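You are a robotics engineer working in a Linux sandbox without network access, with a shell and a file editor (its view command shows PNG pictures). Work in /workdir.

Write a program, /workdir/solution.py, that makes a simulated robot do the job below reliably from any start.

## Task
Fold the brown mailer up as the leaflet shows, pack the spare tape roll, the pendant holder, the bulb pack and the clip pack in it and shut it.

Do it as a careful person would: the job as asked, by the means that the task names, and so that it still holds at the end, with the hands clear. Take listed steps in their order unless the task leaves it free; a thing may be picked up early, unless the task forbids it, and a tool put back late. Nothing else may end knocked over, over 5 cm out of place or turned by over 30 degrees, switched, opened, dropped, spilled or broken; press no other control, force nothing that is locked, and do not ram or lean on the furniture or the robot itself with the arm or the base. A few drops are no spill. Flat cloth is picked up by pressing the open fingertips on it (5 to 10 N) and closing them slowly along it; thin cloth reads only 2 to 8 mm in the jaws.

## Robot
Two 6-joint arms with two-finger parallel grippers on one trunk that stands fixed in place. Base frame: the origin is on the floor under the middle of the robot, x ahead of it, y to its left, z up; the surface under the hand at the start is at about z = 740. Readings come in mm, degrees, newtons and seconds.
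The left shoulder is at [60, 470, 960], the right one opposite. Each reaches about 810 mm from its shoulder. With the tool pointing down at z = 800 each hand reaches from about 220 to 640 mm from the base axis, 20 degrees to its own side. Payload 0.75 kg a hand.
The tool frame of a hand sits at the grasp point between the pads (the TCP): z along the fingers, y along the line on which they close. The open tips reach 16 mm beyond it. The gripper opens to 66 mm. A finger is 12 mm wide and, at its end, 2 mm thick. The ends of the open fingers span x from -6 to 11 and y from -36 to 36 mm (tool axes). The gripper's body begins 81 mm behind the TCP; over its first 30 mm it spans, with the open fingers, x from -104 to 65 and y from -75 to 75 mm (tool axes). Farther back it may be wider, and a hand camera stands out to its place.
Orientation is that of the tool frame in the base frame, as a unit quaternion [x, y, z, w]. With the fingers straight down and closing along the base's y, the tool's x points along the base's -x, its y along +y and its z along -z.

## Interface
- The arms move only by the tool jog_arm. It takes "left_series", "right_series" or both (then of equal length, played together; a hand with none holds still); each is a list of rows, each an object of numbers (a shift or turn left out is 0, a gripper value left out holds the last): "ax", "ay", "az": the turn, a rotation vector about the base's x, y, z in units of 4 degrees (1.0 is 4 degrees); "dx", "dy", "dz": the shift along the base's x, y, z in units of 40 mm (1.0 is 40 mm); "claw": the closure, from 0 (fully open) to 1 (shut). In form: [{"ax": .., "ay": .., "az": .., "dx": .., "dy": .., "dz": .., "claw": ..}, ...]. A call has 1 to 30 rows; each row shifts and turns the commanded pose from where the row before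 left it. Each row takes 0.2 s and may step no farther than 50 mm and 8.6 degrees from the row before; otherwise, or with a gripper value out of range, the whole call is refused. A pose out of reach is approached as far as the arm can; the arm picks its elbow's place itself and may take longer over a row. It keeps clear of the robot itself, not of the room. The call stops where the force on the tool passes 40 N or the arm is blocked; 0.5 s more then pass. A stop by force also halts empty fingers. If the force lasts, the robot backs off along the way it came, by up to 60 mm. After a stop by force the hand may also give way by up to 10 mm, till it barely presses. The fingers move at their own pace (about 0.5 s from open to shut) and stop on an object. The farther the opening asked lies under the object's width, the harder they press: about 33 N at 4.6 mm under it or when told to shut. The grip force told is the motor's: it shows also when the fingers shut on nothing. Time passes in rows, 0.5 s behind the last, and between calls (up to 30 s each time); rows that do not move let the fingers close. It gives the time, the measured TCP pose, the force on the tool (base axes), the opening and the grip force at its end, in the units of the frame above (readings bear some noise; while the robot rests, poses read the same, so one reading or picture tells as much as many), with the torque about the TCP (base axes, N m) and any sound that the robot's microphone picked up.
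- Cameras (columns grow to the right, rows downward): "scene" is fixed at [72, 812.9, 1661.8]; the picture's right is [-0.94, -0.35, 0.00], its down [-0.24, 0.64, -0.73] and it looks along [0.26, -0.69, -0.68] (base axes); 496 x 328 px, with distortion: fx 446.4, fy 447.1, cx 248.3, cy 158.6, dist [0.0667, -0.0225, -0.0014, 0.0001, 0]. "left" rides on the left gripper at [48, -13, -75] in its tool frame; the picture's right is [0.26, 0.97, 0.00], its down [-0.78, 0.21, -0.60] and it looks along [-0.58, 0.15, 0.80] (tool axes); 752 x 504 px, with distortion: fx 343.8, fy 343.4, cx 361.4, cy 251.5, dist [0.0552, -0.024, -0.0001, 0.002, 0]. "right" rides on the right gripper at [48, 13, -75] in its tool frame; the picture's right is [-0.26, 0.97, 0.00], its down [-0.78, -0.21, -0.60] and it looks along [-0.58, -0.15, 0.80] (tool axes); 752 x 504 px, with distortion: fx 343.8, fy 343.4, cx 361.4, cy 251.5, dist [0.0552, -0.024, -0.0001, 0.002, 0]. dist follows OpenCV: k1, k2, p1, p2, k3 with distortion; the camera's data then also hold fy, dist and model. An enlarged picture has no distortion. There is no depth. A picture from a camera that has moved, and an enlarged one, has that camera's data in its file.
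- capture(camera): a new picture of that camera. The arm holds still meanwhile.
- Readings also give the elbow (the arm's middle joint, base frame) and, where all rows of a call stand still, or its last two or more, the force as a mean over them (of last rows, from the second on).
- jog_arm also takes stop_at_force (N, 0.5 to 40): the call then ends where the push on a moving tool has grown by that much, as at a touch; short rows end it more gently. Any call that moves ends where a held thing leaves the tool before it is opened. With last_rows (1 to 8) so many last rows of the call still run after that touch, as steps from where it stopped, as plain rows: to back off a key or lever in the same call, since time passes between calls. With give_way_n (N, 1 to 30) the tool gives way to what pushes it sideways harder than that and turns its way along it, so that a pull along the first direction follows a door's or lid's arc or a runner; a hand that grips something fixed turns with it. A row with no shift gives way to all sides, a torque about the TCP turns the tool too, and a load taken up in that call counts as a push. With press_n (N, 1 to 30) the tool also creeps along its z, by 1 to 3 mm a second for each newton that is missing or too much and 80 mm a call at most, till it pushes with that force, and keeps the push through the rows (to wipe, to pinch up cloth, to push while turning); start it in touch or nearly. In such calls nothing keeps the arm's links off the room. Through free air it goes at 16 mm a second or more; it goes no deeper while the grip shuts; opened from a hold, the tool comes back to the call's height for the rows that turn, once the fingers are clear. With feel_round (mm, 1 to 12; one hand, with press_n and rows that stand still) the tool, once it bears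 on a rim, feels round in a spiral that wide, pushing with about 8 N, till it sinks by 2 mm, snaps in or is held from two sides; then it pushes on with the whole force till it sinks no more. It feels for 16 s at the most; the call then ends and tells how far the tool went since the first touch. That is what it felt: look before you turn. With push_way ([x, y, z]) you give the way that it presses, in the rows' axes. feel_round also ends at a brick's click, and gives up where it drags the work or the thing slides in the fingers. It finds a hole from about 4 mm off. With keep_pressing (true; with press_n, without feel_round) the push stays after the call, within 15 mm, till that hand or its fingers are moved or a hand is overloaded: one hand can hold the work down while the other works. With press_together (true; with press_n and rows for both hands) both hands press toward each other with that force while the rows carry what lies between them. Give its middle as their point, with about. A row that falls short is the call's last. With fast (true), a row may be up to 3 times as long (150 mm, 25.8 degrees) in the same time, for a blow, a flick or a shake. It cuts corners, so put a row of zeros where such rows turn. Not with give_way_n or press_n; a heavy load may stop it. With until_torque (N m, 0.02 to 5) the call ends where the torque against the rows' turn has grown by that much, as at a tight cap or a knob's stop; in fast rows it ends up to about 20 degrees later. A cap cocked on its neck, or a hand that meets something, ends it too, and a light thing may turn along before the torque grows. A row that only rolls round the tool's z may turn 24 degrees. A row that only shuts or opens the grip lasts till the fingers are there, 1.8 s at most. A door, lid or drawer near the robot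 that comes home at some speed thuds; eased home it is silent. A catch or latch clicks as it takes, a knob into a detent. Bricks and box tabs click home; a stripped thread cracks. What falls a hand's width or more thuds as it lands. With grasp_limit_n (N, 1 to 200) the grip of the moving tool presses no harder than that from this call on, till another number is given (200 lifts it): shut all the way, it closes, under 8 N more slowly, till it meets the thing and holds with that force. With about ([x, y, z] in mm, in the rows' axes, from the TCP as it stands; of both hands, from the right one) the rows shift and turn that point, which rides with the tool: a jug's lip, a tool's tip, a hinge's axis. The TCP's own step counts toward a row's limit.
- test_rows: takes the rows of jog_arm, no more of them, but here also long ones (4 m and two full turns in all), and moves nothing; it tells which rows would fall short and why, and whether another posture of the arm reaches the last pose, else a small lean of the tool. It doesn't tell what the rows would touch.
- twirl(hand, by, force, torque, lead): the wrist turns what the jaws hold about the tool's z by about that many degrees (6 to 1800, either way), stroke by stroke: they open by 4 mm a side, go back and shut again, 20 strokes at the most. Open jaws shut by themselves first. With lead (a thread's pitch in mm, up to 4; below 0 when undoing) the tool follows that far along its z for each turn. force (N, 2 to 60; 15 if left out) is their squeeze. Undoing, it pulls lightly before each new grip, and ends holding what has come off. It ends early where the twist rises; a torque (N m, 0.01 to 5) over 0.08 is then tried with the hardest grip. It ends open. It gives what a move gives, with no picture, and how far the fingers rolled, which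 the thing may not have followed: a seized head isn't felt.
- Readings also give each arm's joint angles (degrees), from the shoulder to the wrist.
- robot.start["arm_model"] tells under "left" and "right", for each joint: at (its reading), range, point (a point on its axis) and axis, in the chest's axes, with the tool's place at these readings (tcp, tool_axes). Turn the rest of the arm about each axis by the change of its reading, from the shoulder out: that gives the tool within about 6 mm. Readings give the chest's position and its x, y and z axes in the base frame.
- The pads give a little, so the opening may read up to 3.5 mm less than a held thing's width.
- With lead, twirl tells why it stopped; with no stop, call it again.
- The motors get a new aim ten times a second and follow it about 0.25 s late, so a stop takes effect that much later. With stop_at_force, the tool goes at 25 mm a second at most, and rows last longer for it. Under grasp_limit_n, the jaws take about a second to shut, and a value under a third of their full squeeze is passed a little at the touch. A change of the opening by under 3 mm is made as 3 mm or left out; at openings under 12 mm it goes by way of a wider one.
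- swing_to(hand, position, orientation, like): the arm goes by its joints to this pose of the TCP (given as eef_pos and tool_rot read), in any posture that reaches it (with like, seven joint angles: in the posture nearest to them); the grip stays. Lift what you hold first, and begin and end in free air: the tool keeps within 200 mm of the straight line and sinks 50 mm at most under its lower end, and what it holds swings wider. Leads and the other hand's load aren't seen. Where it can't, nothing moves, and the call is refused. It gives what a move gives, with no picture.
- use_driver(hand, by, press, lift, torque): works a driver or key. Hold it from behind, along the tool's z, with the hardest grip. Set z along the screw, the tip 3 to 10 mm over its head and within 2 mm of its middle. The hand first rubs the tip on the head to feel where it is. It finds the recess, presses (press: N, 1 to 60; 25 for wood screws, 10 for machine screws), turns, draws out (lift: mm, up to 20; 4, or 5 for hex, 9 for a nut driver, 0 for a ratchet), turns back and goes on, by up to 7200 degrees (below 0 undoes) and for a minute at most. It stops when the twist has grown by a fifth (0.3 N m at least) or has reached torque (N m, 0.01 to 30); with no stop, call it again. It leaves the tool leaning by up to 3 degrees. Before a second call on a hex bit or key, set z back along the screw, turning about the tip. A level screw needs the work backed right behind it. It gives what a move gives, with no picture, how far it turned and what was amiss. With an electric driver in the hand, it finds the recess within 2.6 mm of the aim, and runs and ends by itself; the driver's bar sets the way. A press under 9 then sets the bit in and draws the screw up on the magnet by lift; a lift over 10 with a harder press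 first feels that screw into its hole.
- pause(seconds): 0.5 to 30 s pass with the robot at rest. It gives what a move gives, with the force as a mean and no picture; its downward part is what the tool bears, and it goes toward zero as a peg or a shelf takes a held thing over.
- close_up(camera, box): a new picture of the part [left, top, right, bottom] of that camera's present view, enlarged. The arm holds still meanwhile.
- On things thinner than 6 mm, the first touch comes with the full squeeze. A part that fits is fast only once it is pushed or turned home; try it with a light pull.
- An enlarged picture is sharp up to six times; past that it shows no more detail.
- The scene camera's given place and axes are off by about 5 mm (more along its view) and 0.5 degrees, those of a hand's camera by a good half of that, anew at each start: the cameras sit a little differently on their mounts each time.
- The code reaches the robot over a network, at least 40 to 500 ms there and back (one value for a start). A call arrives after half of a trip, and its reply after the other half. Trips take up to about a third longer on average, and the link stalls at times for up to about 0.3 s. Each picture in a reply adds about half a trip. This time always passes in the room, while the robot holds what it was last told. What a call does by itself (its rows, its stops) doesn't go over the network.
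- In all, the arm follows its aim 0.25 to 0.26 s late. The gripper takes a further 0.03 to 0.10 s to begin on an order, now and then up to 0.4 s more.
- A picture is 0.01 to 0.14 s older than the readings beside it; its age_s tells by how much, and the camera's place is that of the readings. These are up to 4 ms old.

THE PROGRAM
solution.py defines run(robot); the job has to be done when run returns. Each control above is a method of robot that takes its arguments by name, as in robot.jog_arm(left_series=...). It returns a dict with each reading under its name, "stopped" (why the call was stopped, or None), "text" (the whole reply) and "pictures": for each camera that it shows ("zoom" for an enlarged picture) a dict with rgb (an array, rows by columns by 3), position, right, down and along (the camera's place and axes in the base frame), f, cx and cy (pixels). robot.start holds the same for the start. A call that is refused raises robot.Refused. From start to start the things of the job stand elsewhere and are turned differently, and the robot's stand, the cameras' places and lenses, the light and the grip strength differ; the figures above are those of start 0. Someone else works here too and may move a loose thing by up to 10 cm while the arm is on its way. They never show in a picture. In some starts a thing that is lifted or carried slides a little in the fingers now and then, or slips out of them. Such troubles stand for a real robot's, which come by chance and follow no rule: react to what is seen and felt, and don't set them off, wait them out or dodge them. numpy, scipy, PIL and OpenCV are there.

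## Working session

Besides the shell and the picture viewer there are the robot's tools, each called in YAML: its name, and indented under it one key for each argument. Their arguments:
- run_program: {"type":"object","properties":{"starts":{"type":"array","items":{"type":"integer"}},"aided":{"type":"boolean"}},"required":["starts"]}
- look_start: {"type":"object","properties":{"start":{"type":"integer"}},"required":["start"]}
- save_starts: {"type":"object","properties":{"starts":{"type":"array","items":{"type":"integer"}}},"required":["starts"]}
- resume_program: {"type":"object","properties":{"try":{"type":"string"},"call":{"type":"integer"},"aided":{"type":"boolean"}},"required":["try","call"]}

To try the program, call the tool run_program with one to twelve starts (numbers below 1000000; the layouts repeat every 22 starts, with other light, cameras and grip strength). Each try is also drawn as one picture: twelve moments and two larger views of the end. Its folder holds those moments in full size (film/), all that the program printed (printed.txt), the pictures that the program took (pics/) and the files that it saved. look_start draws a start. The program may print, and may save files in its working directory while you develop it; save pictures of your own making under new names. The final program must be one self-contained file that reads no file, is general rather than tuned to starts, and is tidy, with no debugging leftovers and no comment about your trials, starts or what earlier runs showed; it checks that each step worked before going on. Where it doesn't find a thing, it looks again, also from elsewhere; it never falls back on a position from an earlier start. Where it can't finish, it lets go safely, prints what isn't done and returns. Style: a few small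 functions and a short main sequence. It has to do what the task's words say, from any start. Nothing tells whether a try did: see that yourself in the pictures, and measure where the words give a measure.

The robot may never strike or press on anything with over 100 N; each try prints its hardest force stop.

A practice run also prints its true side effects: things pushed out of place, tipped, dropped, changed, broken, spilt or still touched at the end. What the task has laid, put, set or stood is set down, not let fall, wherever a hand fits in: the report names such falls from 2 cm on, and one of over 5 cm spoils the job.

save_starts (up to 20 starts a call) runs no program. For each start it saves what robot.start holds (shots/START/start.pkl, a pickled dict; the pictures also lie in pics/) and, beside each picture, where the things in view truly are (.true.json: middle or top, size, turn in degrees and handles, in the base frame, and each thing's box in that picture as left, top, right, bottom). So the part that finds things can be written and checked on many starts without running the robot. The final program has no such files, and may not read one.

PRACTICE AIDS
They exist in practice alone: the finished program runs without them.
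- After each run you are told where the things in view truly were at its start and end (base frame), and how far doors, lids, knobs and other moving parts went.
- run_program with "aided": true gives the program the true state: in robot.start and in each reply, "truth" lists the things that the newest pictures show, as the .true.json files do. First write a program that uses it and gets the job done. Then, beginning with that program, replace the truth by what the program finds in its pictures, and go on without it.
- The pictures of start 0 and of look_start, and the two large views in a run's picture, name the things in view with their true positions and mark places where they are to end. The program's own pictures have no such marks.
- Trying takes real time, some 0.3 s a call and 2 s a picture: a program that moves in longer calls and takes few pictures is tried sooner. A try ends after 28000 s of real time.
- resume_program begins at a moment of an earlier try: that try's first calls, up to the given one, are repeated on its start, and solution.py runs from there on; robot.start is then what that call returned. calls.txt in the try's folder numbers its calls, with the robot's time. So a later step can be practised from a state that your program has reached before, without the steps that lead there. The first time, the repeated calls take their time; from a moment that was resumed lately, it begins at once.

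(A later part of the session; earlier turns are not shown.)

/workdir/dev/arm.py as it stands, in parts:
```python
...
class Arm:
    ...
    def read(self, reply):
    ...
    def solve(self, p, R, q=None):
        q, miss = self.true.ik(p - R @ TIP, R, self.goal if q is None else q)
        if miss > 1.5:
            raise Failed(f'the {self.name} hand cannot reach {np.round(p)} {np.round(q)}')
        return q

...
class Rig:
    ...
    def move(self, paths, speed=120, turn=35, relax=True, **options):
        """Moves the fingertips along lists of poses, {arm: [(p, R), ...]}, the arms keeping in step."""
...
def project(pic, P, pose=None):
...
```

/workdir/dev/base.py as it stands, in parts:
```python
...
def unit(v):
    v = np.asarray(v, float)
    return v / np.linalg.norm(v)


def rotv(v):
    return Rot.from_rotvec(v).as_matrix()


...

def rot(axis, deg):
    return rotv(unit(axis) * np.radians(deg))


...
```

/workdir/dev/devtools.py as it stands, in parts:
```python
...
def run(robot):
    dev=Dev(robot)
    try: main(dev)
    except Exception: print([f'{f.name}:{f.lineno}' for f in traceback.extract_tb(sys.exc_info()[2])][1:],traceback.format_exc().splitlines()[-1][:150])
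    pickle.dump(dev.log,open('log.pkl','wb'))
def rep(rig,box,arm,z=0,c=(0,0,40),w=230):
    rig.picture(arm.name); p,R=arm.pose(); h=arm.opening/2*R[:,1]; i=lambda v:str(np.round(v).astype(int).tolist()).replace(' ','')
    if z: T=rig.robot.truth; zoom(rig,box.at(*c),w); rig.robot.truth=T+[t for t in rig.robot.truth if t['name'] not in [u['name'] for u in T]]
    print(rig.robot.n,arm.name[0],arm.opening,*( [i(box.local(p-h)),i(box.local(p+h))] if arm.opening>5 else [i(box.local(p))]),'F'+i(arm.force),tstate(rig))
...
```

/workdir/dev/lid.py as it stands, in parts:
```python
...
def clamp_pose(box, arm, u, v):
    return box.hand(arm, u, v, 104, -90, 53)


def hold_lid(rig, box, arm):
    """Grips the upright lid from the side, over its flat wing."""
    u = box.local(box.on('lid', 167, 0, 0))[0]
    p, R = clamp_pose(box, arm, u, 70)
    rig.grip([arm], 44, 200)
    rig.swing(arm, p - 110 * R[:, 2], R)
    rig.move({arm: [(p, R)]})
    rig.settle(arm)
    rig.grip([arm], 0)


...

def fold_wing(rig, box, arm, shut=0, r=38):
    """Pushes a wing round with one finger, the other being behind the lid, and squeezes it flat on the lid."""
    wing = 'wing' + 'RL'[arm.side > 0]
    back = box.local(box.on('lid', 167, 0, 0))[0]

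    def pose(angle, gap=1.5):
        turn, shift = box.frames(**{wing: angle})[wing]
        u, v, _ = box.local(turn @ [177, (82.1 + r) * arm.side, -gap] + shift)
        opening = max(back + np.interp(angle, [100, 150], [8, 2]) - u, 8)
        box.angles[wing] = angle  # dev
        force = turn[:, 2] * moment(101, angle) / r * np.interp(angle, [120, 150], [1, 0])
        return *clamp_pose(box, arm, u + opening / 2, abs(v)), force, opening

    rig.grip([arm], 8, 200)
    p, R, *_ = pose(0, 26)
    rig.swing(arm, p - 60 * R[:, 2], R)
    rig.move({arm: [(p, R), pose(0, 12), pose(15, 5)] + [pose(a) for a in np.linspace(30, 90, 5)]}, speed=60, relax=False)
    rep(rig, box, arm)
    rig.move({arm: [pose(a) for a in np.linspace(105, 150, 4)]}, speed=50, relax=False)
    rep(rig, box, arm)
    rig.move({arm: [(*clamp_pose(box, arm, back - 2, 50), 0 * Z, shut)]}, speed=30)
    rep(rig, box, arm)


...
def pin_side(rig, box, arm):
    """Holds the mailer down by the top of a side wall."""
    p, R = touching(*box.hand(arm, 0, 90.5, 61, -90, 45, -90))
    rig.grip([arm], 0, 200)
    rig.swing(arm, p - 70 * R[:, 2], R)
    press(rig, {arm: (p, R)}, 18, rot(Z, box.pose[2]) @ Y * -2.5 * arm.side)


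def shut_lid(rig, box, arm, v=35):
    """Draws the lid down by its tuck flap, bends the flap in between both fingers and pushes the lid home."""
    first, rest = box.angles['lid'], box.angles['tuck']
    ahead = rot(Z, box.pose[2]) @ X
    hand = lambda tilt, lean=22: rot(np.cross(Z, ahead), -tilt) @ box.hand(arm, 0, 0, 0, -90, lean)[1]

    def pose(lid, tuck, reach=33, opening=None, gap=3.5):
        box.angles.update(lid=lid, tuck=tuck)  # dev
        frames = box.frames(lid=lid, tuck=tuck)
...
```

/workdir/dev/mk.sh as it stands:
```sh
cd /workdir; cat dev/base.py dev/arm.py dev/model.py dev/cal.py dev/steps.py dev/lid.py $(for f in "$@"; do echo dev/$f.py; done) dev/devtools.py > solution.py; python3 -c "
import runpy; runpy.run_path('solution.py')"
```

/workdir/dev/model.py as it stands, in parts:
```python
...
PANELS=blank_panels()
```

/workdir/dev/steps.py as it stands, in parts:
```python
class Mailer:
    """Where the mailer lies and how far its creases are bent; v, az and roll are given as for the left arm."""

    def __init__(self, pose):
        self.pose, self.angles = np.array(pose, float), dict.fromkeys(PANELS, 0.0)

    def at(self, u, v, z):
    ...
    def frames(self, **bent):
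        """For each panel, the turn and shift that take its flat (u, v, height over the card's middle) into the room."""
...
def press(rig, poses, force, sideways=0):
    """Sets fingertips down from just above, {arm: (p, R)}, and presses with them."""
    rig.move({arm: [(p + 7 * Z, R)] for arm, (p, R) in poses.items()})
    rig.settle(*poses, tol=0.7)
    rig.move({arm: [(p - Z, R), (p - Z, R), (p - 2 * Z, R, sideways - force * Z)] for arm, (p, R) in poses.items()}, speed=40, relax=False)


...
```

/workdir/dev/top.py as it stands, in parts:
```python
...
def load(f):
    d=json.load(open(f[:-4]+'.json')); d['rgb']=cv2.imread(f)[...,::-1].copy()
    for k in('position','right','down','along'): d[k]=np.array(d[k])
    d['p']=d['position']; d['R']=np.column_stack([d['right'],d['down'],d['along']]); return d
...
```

```bash
cd /workdir
python3 - <<'E'
s=open('dev/lid.py').read()
a=s.index('def hold_lid'); b=s.index('def fold_wing')
s=s[:a]+s[b:]
s=s.replace("def fold_wing(rig, box, arm, shut=0, r=38):","def fold_wing(rig, box, arm, shut=13, r=38):")
s=s.replace("""    rig.move({arm: [(*clamp_pose(box, arm, back - 2, 50), 0 * Z, shut)]}, speed=30)
    rep(rig, box, arm)
""","""    rig.move({arm: [(*clamp_pose(box, arm, back + 1.5 - shut / 2, 50), 0 * Z, shut)]}, speed=30)
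    rep(rig, box, arm)
    p, R = clamp_pose(box, arm, back - 22, 54)
    rig.move({arm: [(p, R, 0 * Z, 66), (p, R), (p - 110 * R[:, 2], R)]})
""").replace("def shut_lid(rig, box, arm, v=35)","def shut_lid(rig, box, arm, v=50)").replace("press(rig, {arm: (p, R)}, 18,","press(rig, {arm: (p, R)}, 14,").replace("* -2.5 * arm.side","* -3 * arm.side")
open('dev/lid.py','w').write(s)
E
cat > dev/vt.py <<'E'
"""vision test helpers"""
import sys,glob,pickle,time,numpy as np,cv2
G={'__name__':'sol'}
for f in ('base','arm','model','cal','steps','lid')+tuple(x for x in ('track',) if glob.glob(f'/workdir/dev/{x}.py')):
    exec(compile(open(f'/workdir/dev/{f}.py').read(),f+'.py','exec'),G)
globals().update({k:v for k,v in G.items() if not k.startswith('__')})
def syncs(pat='*'):
    return sorted(glob.glob(f'/workdir/runs/{pat}/sync_*.pkl'),key=lambda f:(f.split('/')[-2],int(f.split('_')[-1][:-4])))
def overlay(pic,box,col=(0,255,255),im=None,sc=1):
    im=cv2.resize(pic['rgb'][...,::-1],None,fx=sc,fy=sc) if im is None else im; F=box.frames()
    for n,p in PANELS.items():
        P=np.c_[np.array(p[3]),np.zeros(len(p[3]))]@F[n][0].T+F[n][1]
        cv2.polylines(im,[np.int32(((project(pic,P)+.5)*sc-.5)*16)],True,col,1,cv2.LINE_AA,4)
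    return im
def mk(d):
    b=Mailer(d['pose']); b.angles.update(d['angles']); return b
E
python3 - <<'E'
import sys; sys.path.insert(0,'/workdir/dev')
from vt import *
fs=syncs(); print(len(fs))
for f in syncs('055*')+syncs('052*'):
    d=pickle.load(open(f,'rb')); print(f[14:],len(d['pics']),np.round(d['pose']),{k:round(v) for k,v in d['seen'].items() if abs(v)>2})
E
```

```text
52
055_start13/sync_142.pkl 2 [352.  -1.   4.] {'innerL': 10}
055_start13/sync_163.pkl 2 [354.   0.   3.] {'innerR': 9, 'innerL': 10}
055_start13/sync_184.pkl 2 [355.  -1.   3.] {'innerL': 10, 'bearL': 10, 'innerR': 9}
055_start13/sync_228.pkl 1 [360.   3.   8.] {'innerR': 4, 'topR': -4, 'back': 71}
055_start13/sync_263.pkl 2 [351.   3.  11.] {'innerR': 8, 'bearL': -45, 'innerL': 10}
055_start13/sync_282.pkl 2 [374.   0.   2.] {'innerR': 8, 'bearR': -45, 'back': 97, 'innerL': 10, 'bearL': -45}
055_start13/sync_301.pkl 2 [377.   0.   1.] {'innerR': 8, 'bearR': -45, 'back': 97, 'innerL': 10}
055_start13/sync_321.pkl 2 [377.   2.   2.] {'fearL': 11, 'innerL': 10, 'bearL': -45, 'back': 95, 'innerR': 8}
055_start13/sync_358.pkl 1 [367.  10.  -1.] {'innerR': 3, 'topR': -4, 'bearR': -45, 'back': 92, 'front': 75}
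055_start13/sync_393.pkl 2 [374.  10.  -3.] {'innerR': 8, 'fearL': -43, 'bearR': -45, 'fearR': -43, 'innerL': 10}
055_start13/sync_449.pkl 2 [379.   6.  -8.] {'innerR': 8, 'fearR': -43, 'bearR': -45, 'wingL': 8, 'front': 83, 'fearL': 83, 'bearL': 68, 'innerL': 10}
055_start13/sync_505.pkl 2 [384.  10.  -4.] {'wingL': 8, 'fearL': 83, 'bearL': 68, 'innerL': 10, 'front': 83, 'back': 89, 'wingR': 10, 'fearR': 82, 'bearR': 68, 'innerR': 8}
052_start13/sync_101.pkl 2 [342.  -2.  11.] {}
052_start13/sync_121.pkl 2 [349.  -1.   3.] {}
052_start13/sync_141.pkl 2 [352.  -2.   4.] {'innerL': 21}
052_start13/sync_160.pkl 2 [354.  -0.   3.] {'innerR': 22, 'innerL': 21}
052_start13/sync_181.pkl 2 [354.   1.   3.] {'innerL': 21, 'bearL': 10, 'innerR': 22}
052_start13/sync_223.pkl 1 [357.   3.   5.] {'innerR': 5, 'topR': -5, 'back': 70}
052_start13/sync_258.pkl 2 [348.   4.   8.] {'innerR': 12, 'bearL': -45, 'innerL': 21, 'bearR': -45}
```

```bash
cd /workdir && python3 - <<'E'
import sys; sys.path.insert(0,'/workdir/dev')
from vt import *
ims=[]
for f in ['055_start13/sync_184','055_start13/sync_393','055_start13/sync_505','061_start13/sync_790']:
    d=pickle.load(open(f'/workdir/runs/{f}.pkl','rb')); b=mk(d)
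    if '393' in f: b.angles.update(back=92,front=97)
    ims.append(np.hstack([overlay(p,b)[:400] for p in d['pics']]))
cv2.imwrite('v/a.png',np.vstack(ims))
E
```

```text
(no output)
```

View /workdir/v/a.png

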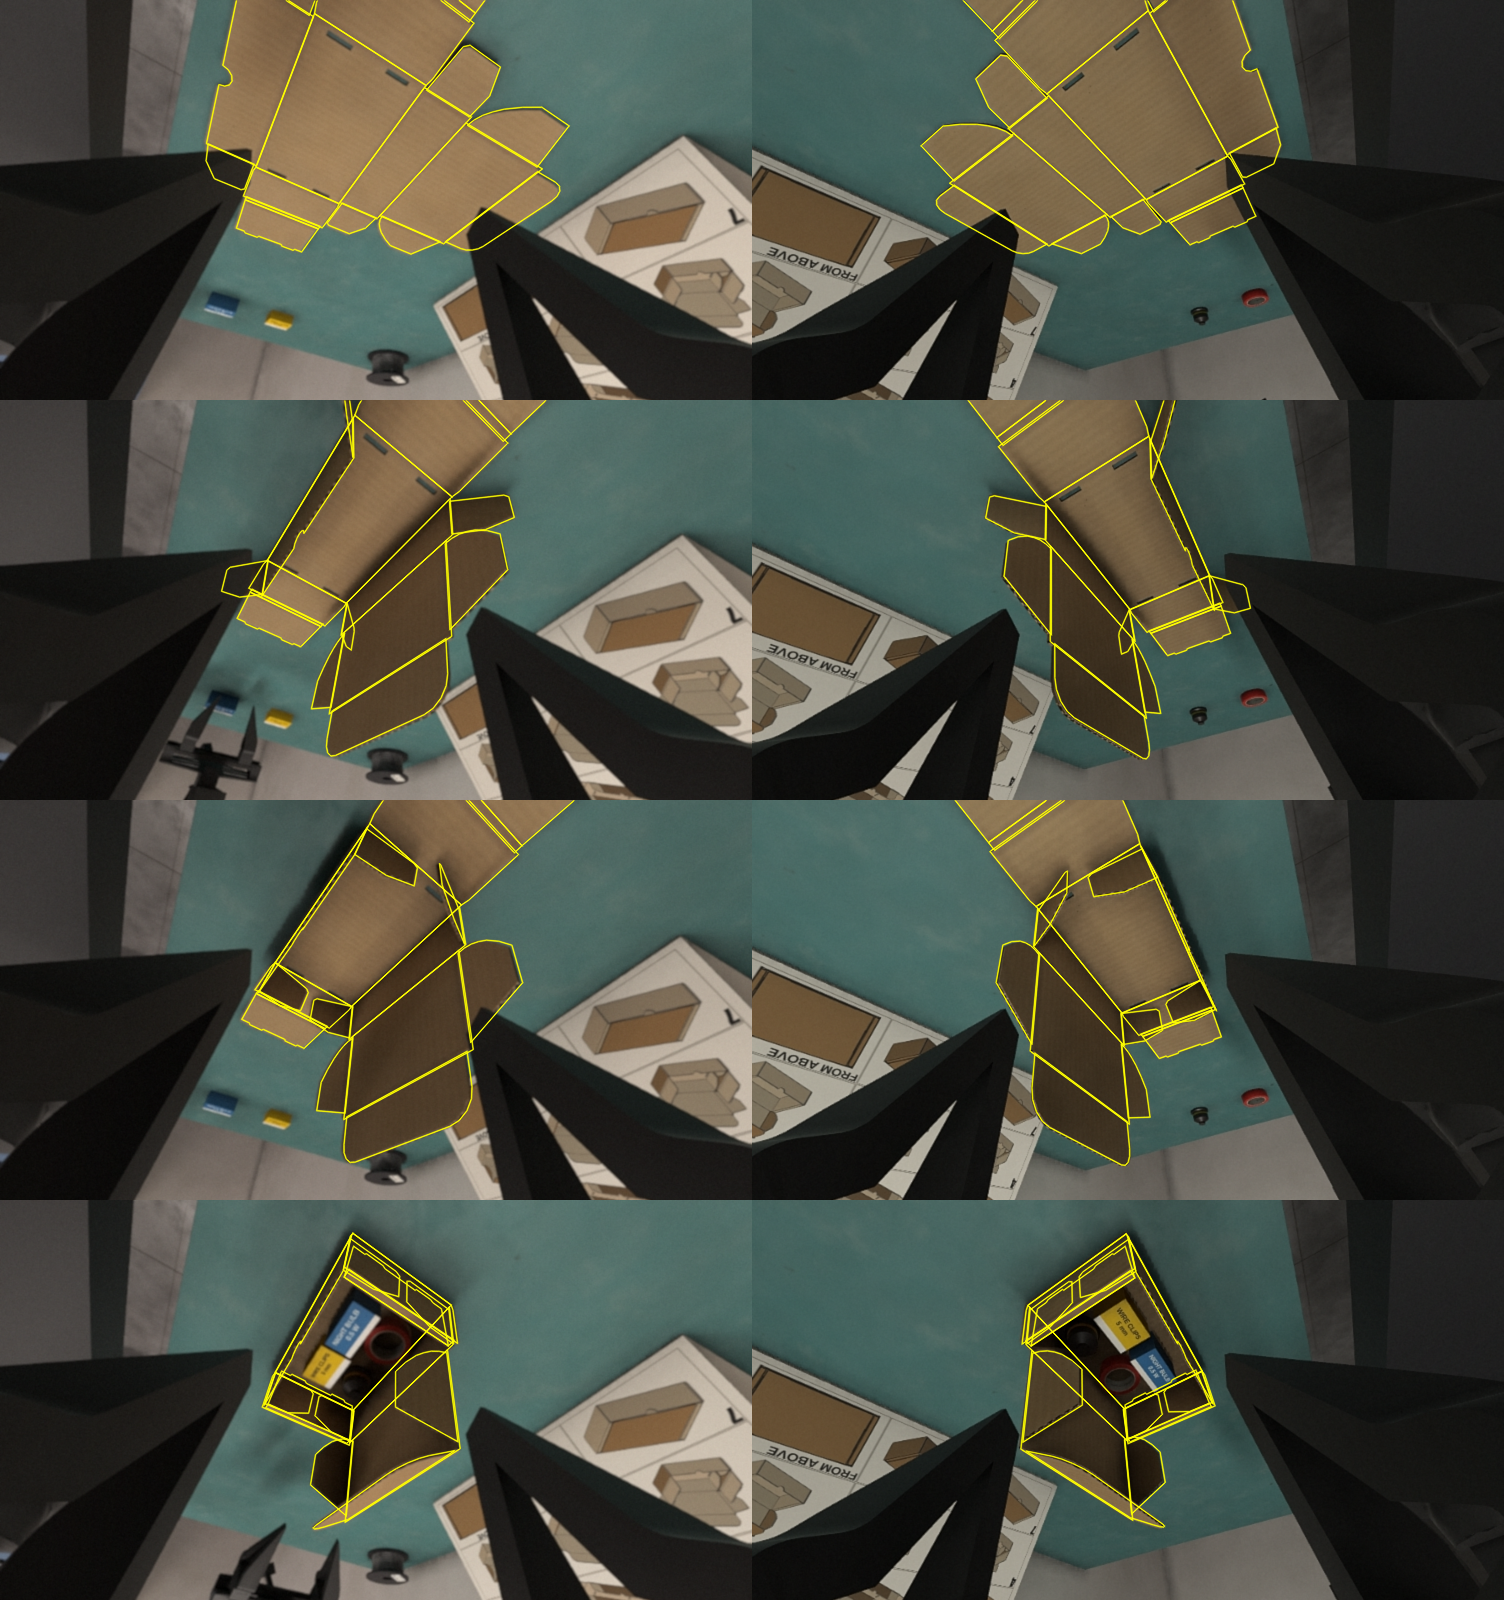

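```bash
cd /workdir
cat > dev/track.py <<'E'


def panel_rims(step=5):
    """Points on the panels' rims (panel, u, v, outward normal), and a raster of each panel."""
    rims, rasters = [], np.zeros((len(PANELS), 600, 600), np.uint8)
    for k, (*_, outline) in enumerate(PANELS.values()):
        poly = np.float32(outline)
        cv2.fillPoly(rasters[k], [np.int32((poly[:, ::-1] + 300) * 16)], 1, shift=4)
        for a, b in zip(poly, np.roll(poly, -1, 0)):
            n = int(round(np.linalg.norm(b - a) / step))
            out = np.array([b[1] - a[1], a[0] - b[0]]) * np.sign(cv2.contourArea(poly, True))
            rims += [np.r_[k, a + (b - a) * (i + .5) / n, unit(out)] for i in range(n)]
    return np.array(rims), rasters


RIMS, RASTERS = panel_rims()


def warmth(rgb):
    """Above 0.12 on card, about 0 on grey and black things, below 0 on the table."""
    r, _, b = rgb.astype(np.float32).transpose(2, 0, 1)
    return (r - b) / (r + b + 20)


def prepare(pic):
    """Adds the filtered pictures that the edges of the card are looked for in."""
    rgb = cv2.GaussianBlur(pic['rgb'].astype(np.float32), (0, 0), 0.8)
    warm = warmth(rgb)
    pic['maps'] = np.dstack([warm, rgb[..., 0] - rgb[..., 2], np.log(rgb[..., 0] + 8)])
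    pic['card'] = cv2.resize(np.clip((warm - 0.05) / 0.1, -1, 1) * (np.abs(warm - 0.04) > 0.08), None, fx=.5, fy=.5)
    return pic


def stacked(box):
    return (np.array(part) for part in zip(*box.frames().values()))


def first_hit(R, t, eye, points):
    """The panel that each ray from eye through a point meets first (-1: none), and where (1: at the point)."""
    origin, rays = np.einsum('kj,kji->ki', eye - t, R)[:, None], (points - eye) @ R
    s = -origin[..., 2] / (rays[..., 2] + 1e-9)
    at = np.clip(origin[..., :2] + s[..., None] * rays[..., :2] + 300.5, 0, 599).astype(int)
    s = np.where((RASTERS[np.arange(len(R))[:, None], at[..., 0], at[..., 1]] > 0) & (s > 0), s, 99)
    return np.where(s.min(0) < 99, s.argmin(0), -1), s.min(0)


def visible_edges(box, pic):
    """The rim points that show as edges: panel, place on it, pixel, normal, and whether the table lies beyond."""
    R, t = stacked(box)
    k = RIMS[:, 0].astype(int)
    place, out, normal = np.c_[RIMS[:, 1:3], 0 * k], np.einsum('nij,nj->ni', R[k, :, :2], RIMS[:, 3:]), R[k, :, 2]
    mid = np.einsum('nij,nj->ni', R[k], place) + t[k]
    across = np.cross(np.cross(normal, out), mid - pic['p'])
    across *= (np.sign((across * out).sum(1)) / np.linalg.norm(across, axis=1))[:, None]
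    place[:, 2] = 1.5 * np.sign((across * normal).sum(1))
    rim = mid + normal * place[:, 2:]
    beyond, depth = first_hit(R, t, pic['p'], np.vstack([mid - out, rim + 3 * across]))
    beyond, pixel = beyond[len(k):], project(pic, rim)
    way = (project(pic, rim + np.cross(normal, out)) - pixel)[:, ::-1] * [1, -1]
    length = np.linalg.norm(way, axis=1) * np.linalg.norm(rim - pic['p'], axis=1) / pic['f']
    way *= (np.sign(((project(pic, rim + across) - pixel) * way).sum(1)) / (np.linalg.norm(way, axis=1) + 1e-9))[:, None]
    ok = (depth.reshape(2, -1).min(0) > 0.985) & (length > 0.35)
    ok &= (beyond < 0) | (np.abs((R[beyond, :, 2] * normal).sum(1)) < 0.8)
    ok &= (pixel > 4).all(1) & (pixel < np.array(pic['rgb'].shape[1::-1]) - 5).all(1)
    ok &= (rim - pic['p']) @ pic['R'][:, 2] > 0.55 * np.linalg.norm(rim - pic['p'], axis=1)
    return k[ok], place[ok], pixel[ok], way[ok], beyond[ok] < 0


def edge_strength(pic, pixel, way, outer, radius):
    """How much like the expected edge the picture looks, at steps of half a pixel along each normal."""
    s = np.arange(-radius - 2, radius + 2.1, 0.5)
    at = np.float32(pixel[:, None] + s[None, :, None] * way[:, None])
    warm, red, light = cv2.remap(pic['maps'], at, None, cv2.INTER_LINEAR, borderMode=cv2.BORDER_REPLICATE).transpose(2, 0, 1)
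    slope = red[:, 2:-6] - red[:, 6:-2]
    to_table = np.clip((warm[:, :-8] - warm[:, 8:] - 0.2) / 0.08, 0, 1) * (warm[:, 8:] < -0.04)
    on_card = np.minimum(warm[:, :-8], warm[:, 8:]) > 0.1
    return s[4:-4], np.where(outer[:, None], to_table * slope / (np.abs(slope) + 20),
                             on_card * np.tanh(np.abs(light[:, 2:-6] - light[:, 6:-2]) / 0.35))


def match_edges(box, pic, radius):
    """The visible rim points and the pixels at which the picture shows them."""
    k, place, pixel, way, outer = visible_edges(box, pic)
    if len(k) == 0:
        return k, place, pixel, way, outer
    s, strength = edge_strength(pic, pixel, way, outer, radius)
    i, j = np.arange(len(k)), np.argmax(strength * (1 - 0.3 * np.abs(s) / radius), 1)
    a, b, c = (strength[i, np.clip(j + d, 0, len(s) - 1)] for d in (-1, 0, 1))
    shift = s[j] + 0.25 * np.clip((a - c) / np.minimum(a - 2 * b + c, -1e-6), -2, 2)
    ok = (b > 0.25) & (outer | (radius < 6))
    return k[ok], place[ok], (pixel + shift[:, None] * way)[ok], way[ok], outer[ok]


def overlap(box, pics):
    """How well the mailer's shadow in the pictures covers card and spares the table, in pixels."""
    total = 0
    polys = [np.c_[PANELS[name][3]] @ R[:, :2].T + t for name, (R, t) in box.frames().items()]
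    for pic in pics:
        mask = np.zeros(pic['card'].shape, np.uint8)
        for poly in np.split(project(pic, np.vstack(polys)), np.cumsum([len(p) for p in polys])[:-1]):
            cv2.fillPoly(mask, [np.int32(poly * 8 - 4)], 1, shift=4)
        total += 4 * pic['card'][mask > 0].sum()
    return total


def agreement(box, pics):
    """The overlap, plus a reward for edges that lie where the pictures show some."""
    total = overlap(box, pics)
    for pic in pics:
        _, _, pixel, way, outer = visible_edges(box, pic)
        if len(outer):
            total += 40 * (edge_strength(pic, pixel, way, outer, 1.5)[1].max(1) - 0.3).sum()
    return total


def find_pose(box, pics, steps=(24, 12, 6, 3)):
    """Shifts and turns the model till it overlaps the card best."""
    best = overlap(box, pics)
    for step in steps:
        for _ in range(8):
            tried = [box.moved(way * step) for way in np.vstack([np.diag([1, 1, .4]), -np.diag([1, 1, .4])])]
            scores = [overlap(other, pics) for other in tried]
            if max(scores) <= best:
                break
            best, box.pose = max(scores), tried[np.argmax(scores)].pose


def refine(box, pics, loose, radii):
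    """Fits pose and creases to the edges; gives how many rim points lie on an edge."""
    names = list(PANELS)[1:]
    first = np.r_[box.pose, [box.angles[n] for n in names]]
    spread = np.r_[30, 30, 10, [8 if n in loose else 0.6 if abs(box.angles[n]) < 3 else 1.5 for n in names]]
    x = first.copy()

    def misses(x, matches):
        R, t = stacked(Mailer(x[:3], dict(zip(names, x[3:]))))
        return np.concatenate([((project(pic, np.einsum('nij,nj->ni', R[k], place) + t[k]) - seen) * way).sum(1)
                               for pic, (k, place, seen, way, _) in zip(pics, matches)])

    for radius in radii:
        matches = [match_edges(box, pic, radius) for pic in pics]
        miss = misses(x, matches)
        J = np.column_stack([(misses(x + d, matches) - miss) * 10 for d in np.eye(len(x)) / 10])
        trust, step = np.concatenate([np.where(m[4], 0.3, 0.1) for m in matches]), np.zeros(len(x))
        for _ in range(5):
            w = trust / (1 + ((miss + J @ step) / max(1, radius / 4)) ** 2)
            prior = spread ** -2. / (1 + ((x + step - first) / spread / 3) ** 2)
            step = -np.linalg.solve(J.T @ (J * w[:, None]) + np.diag(prior), J.T @ (w * miss) + prior * (x - first))
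        x += step
        box.pose = x[:3].copy()
        box.angles.update(zip(names, x[3:]))
    return (np.abs(miss + J @ step) < 1.5).sum()


def track(box, pics, **ranges):
    """Updates the model from pictures; the creases named may be anywhere in their ranges."""
    find_pose(box, pics)
    refine(box, pics, (), (8, 5))
    for _ in range(2 if ranges else 0):
        for name, (low, high) in ranges.items():
            angles = np.arange(low, high + 1, 1.5 if name in ('back', 'lid') else 3)
            box.angles[name] = angles[np.argmax([agreement(box.moved(0, **{name: a}), pics) - abs(a - box.angles[name]) for a in angles])]
        find_pose(box, pics, (6, 3))
        refine(box, pics, ranges, (8, 5, 4))
    return refine(box, pics, ranges, (4, 3, 3))
E
python3 - <<'E'
s=open('/workdir/dev/steps.py').read()
s=s.replace('''    def __init__(self, pose):
        self.pose, self.angles = np.array(pose, float), dict.fromkeys(PANELS, 0.0)
''','''    def __init__(self, pose, angles=()):
        self.pose, self.angles = np.array(pose, float), {**dict.fromkeys(PANELS, 0.0), **dict(angles)}

    def moved(self, by, **bent):
        return Mailer(self.pose + by, {**self.angles, **bent})
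''')
open('/workdir/dev/steps.py','w').write(s)
s=open('/workdir/dev/base.py').read()
s=s.replace('''def rot(axis, deg):
    return rotv(unit(axis) * np.radians(deg))''','''def rot(axis, deg):
    return cv2.Rodrigues(unit(axis) * np.radians(deg))[0]''')
open('/workdir/dev/base.py','w').write(s)
E
cat > dev/tt.py <<'E'
import sys; sys.path.insert(0,'/workdir/dev')
from vt import *
rng=np.random.default_rng(int(sys.argv[2]) if len(sys.argv)>2 else 0)
for f in syncs(sys.argv[1]):
    d=pickle.load(open(f,'rb')); tr=mk(d); pics=[prepare(p) for p in d['pics']]
    if 'hand' not in sys.argv and len(pics)<1: continue
    b=tr.moved(rng.normal(size=3)*[10,10,4]); A=tr.angles; R={}
    if A['back']>30 and A['outerL']<45: R['back']=(0,105)
    if A['front']>30 and A['outerL']<45: R['front']=(0,105)
    if A['outerL']<45 and A['front']>30: R.update({e:(-60,100) for e in('bearL','bearR','fearL','fearR')})
    if A['back']<30: R.update(innerL=(0,30),innerR=(0,30),bearL=(0,30))
    if A['outerR']>45 : R.update(lid=(-10,95),tuck=(0,120),wingL=(0,120),wingR=(0,120))
    for k in R: b.angles[k]+=rng.normal()*(4 if k in('back','front','lid') else 12)
    t=time.time(); n=track(b,pics,**R)
    print(f[14:17],f.split('_')[-1][:-4],len(pics),n,'%.1fs'%(time.time()-t),np.round(b.pose-tr.pose,1),' '.join(f"{k}{A[k]:.0f}{'' if k in d['seen'] else '?'}>{b.angles[k]:.0f}" for k in A if abs(A[k]-b.angles[k])>2.5))
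E
python3 dev/tt.py '05[258]*'
```

```text
052 101 2 387 0.8s [-1.  -0.2 -0.1] outerR-0>3 innerR0>-5
052 121 2 407 0.8s [-0.6 -0.2 -0.5] innerR0>-4
052 141 2 406 0.8s [-0.9  0.3 -0.1] innerL21>17 innerR-0>-3
052 160 2 411 0.8s [-0.6 -0.1 -0.3] innerR22>17
052 181 2 413 0.8s [-1.1  0.3 -0.3] innerL21>17 innerR22>17
052 223 1 268 0.8s [-0.9  0.  -0. ] 
052 258 2 495 1.3s [-0.3 -0.5 -0.3] back94?>100
055 142 2 411 0.8s [-1.3  0.2 -0.2] 
055 163 2 409 0.7s [-0.5 -0.3 -0.5] 
055 184 2 417 0.8s [-1.2 -0.3 -0.4] innerR9>6
055 228 1 261 0.8s [-2.1 -1.9 -0.2] bearL-8?>-13
055 263 2 538 1.3s [-0.9 -0.3 -0.2] back94?>100
055 282 2 546 1.3s [-0.4 -0.3 -0.2] 
055 301 2 533 1.4s [-0.5 -0.6 -0.1] 
055 321 2 527 1.3s [-0.6  0.  -0.2] 
055 358 1 241 2.7s [ 0.5 -0.8 -0.1] bearR-45>-24 fearR-1>-5
055 393 2 651 4.9s [ 0.3 -0.7 -0. ] fearL-43>-40
055 449 2 725 4.9s [-0.8 -1.5 -0.3] back92?>88
055 505 2 756 4.9s [-1.3 -1.4  0. ] 
058 462 2 716 0.2s [ 0.   0.1 -0.2] 
058 483 2 744 0.2s [-0.9 -0.7 -0.1] 
058 507 1 368 0.1s [-0.3  0.  -0.4] 
058 528 1 388 0.1s [-0.1  0.3 -0.3] 
058 546 1 391 0.1s [-0.6 -0.1 -0.4] 
058 567 1 392 0.1s [ 0.1 -0.2 -0.5] 
058 619 2 803 3.0s [ 0.  -1.1 -0.3] lid-0>2 tuck-0>-3
```

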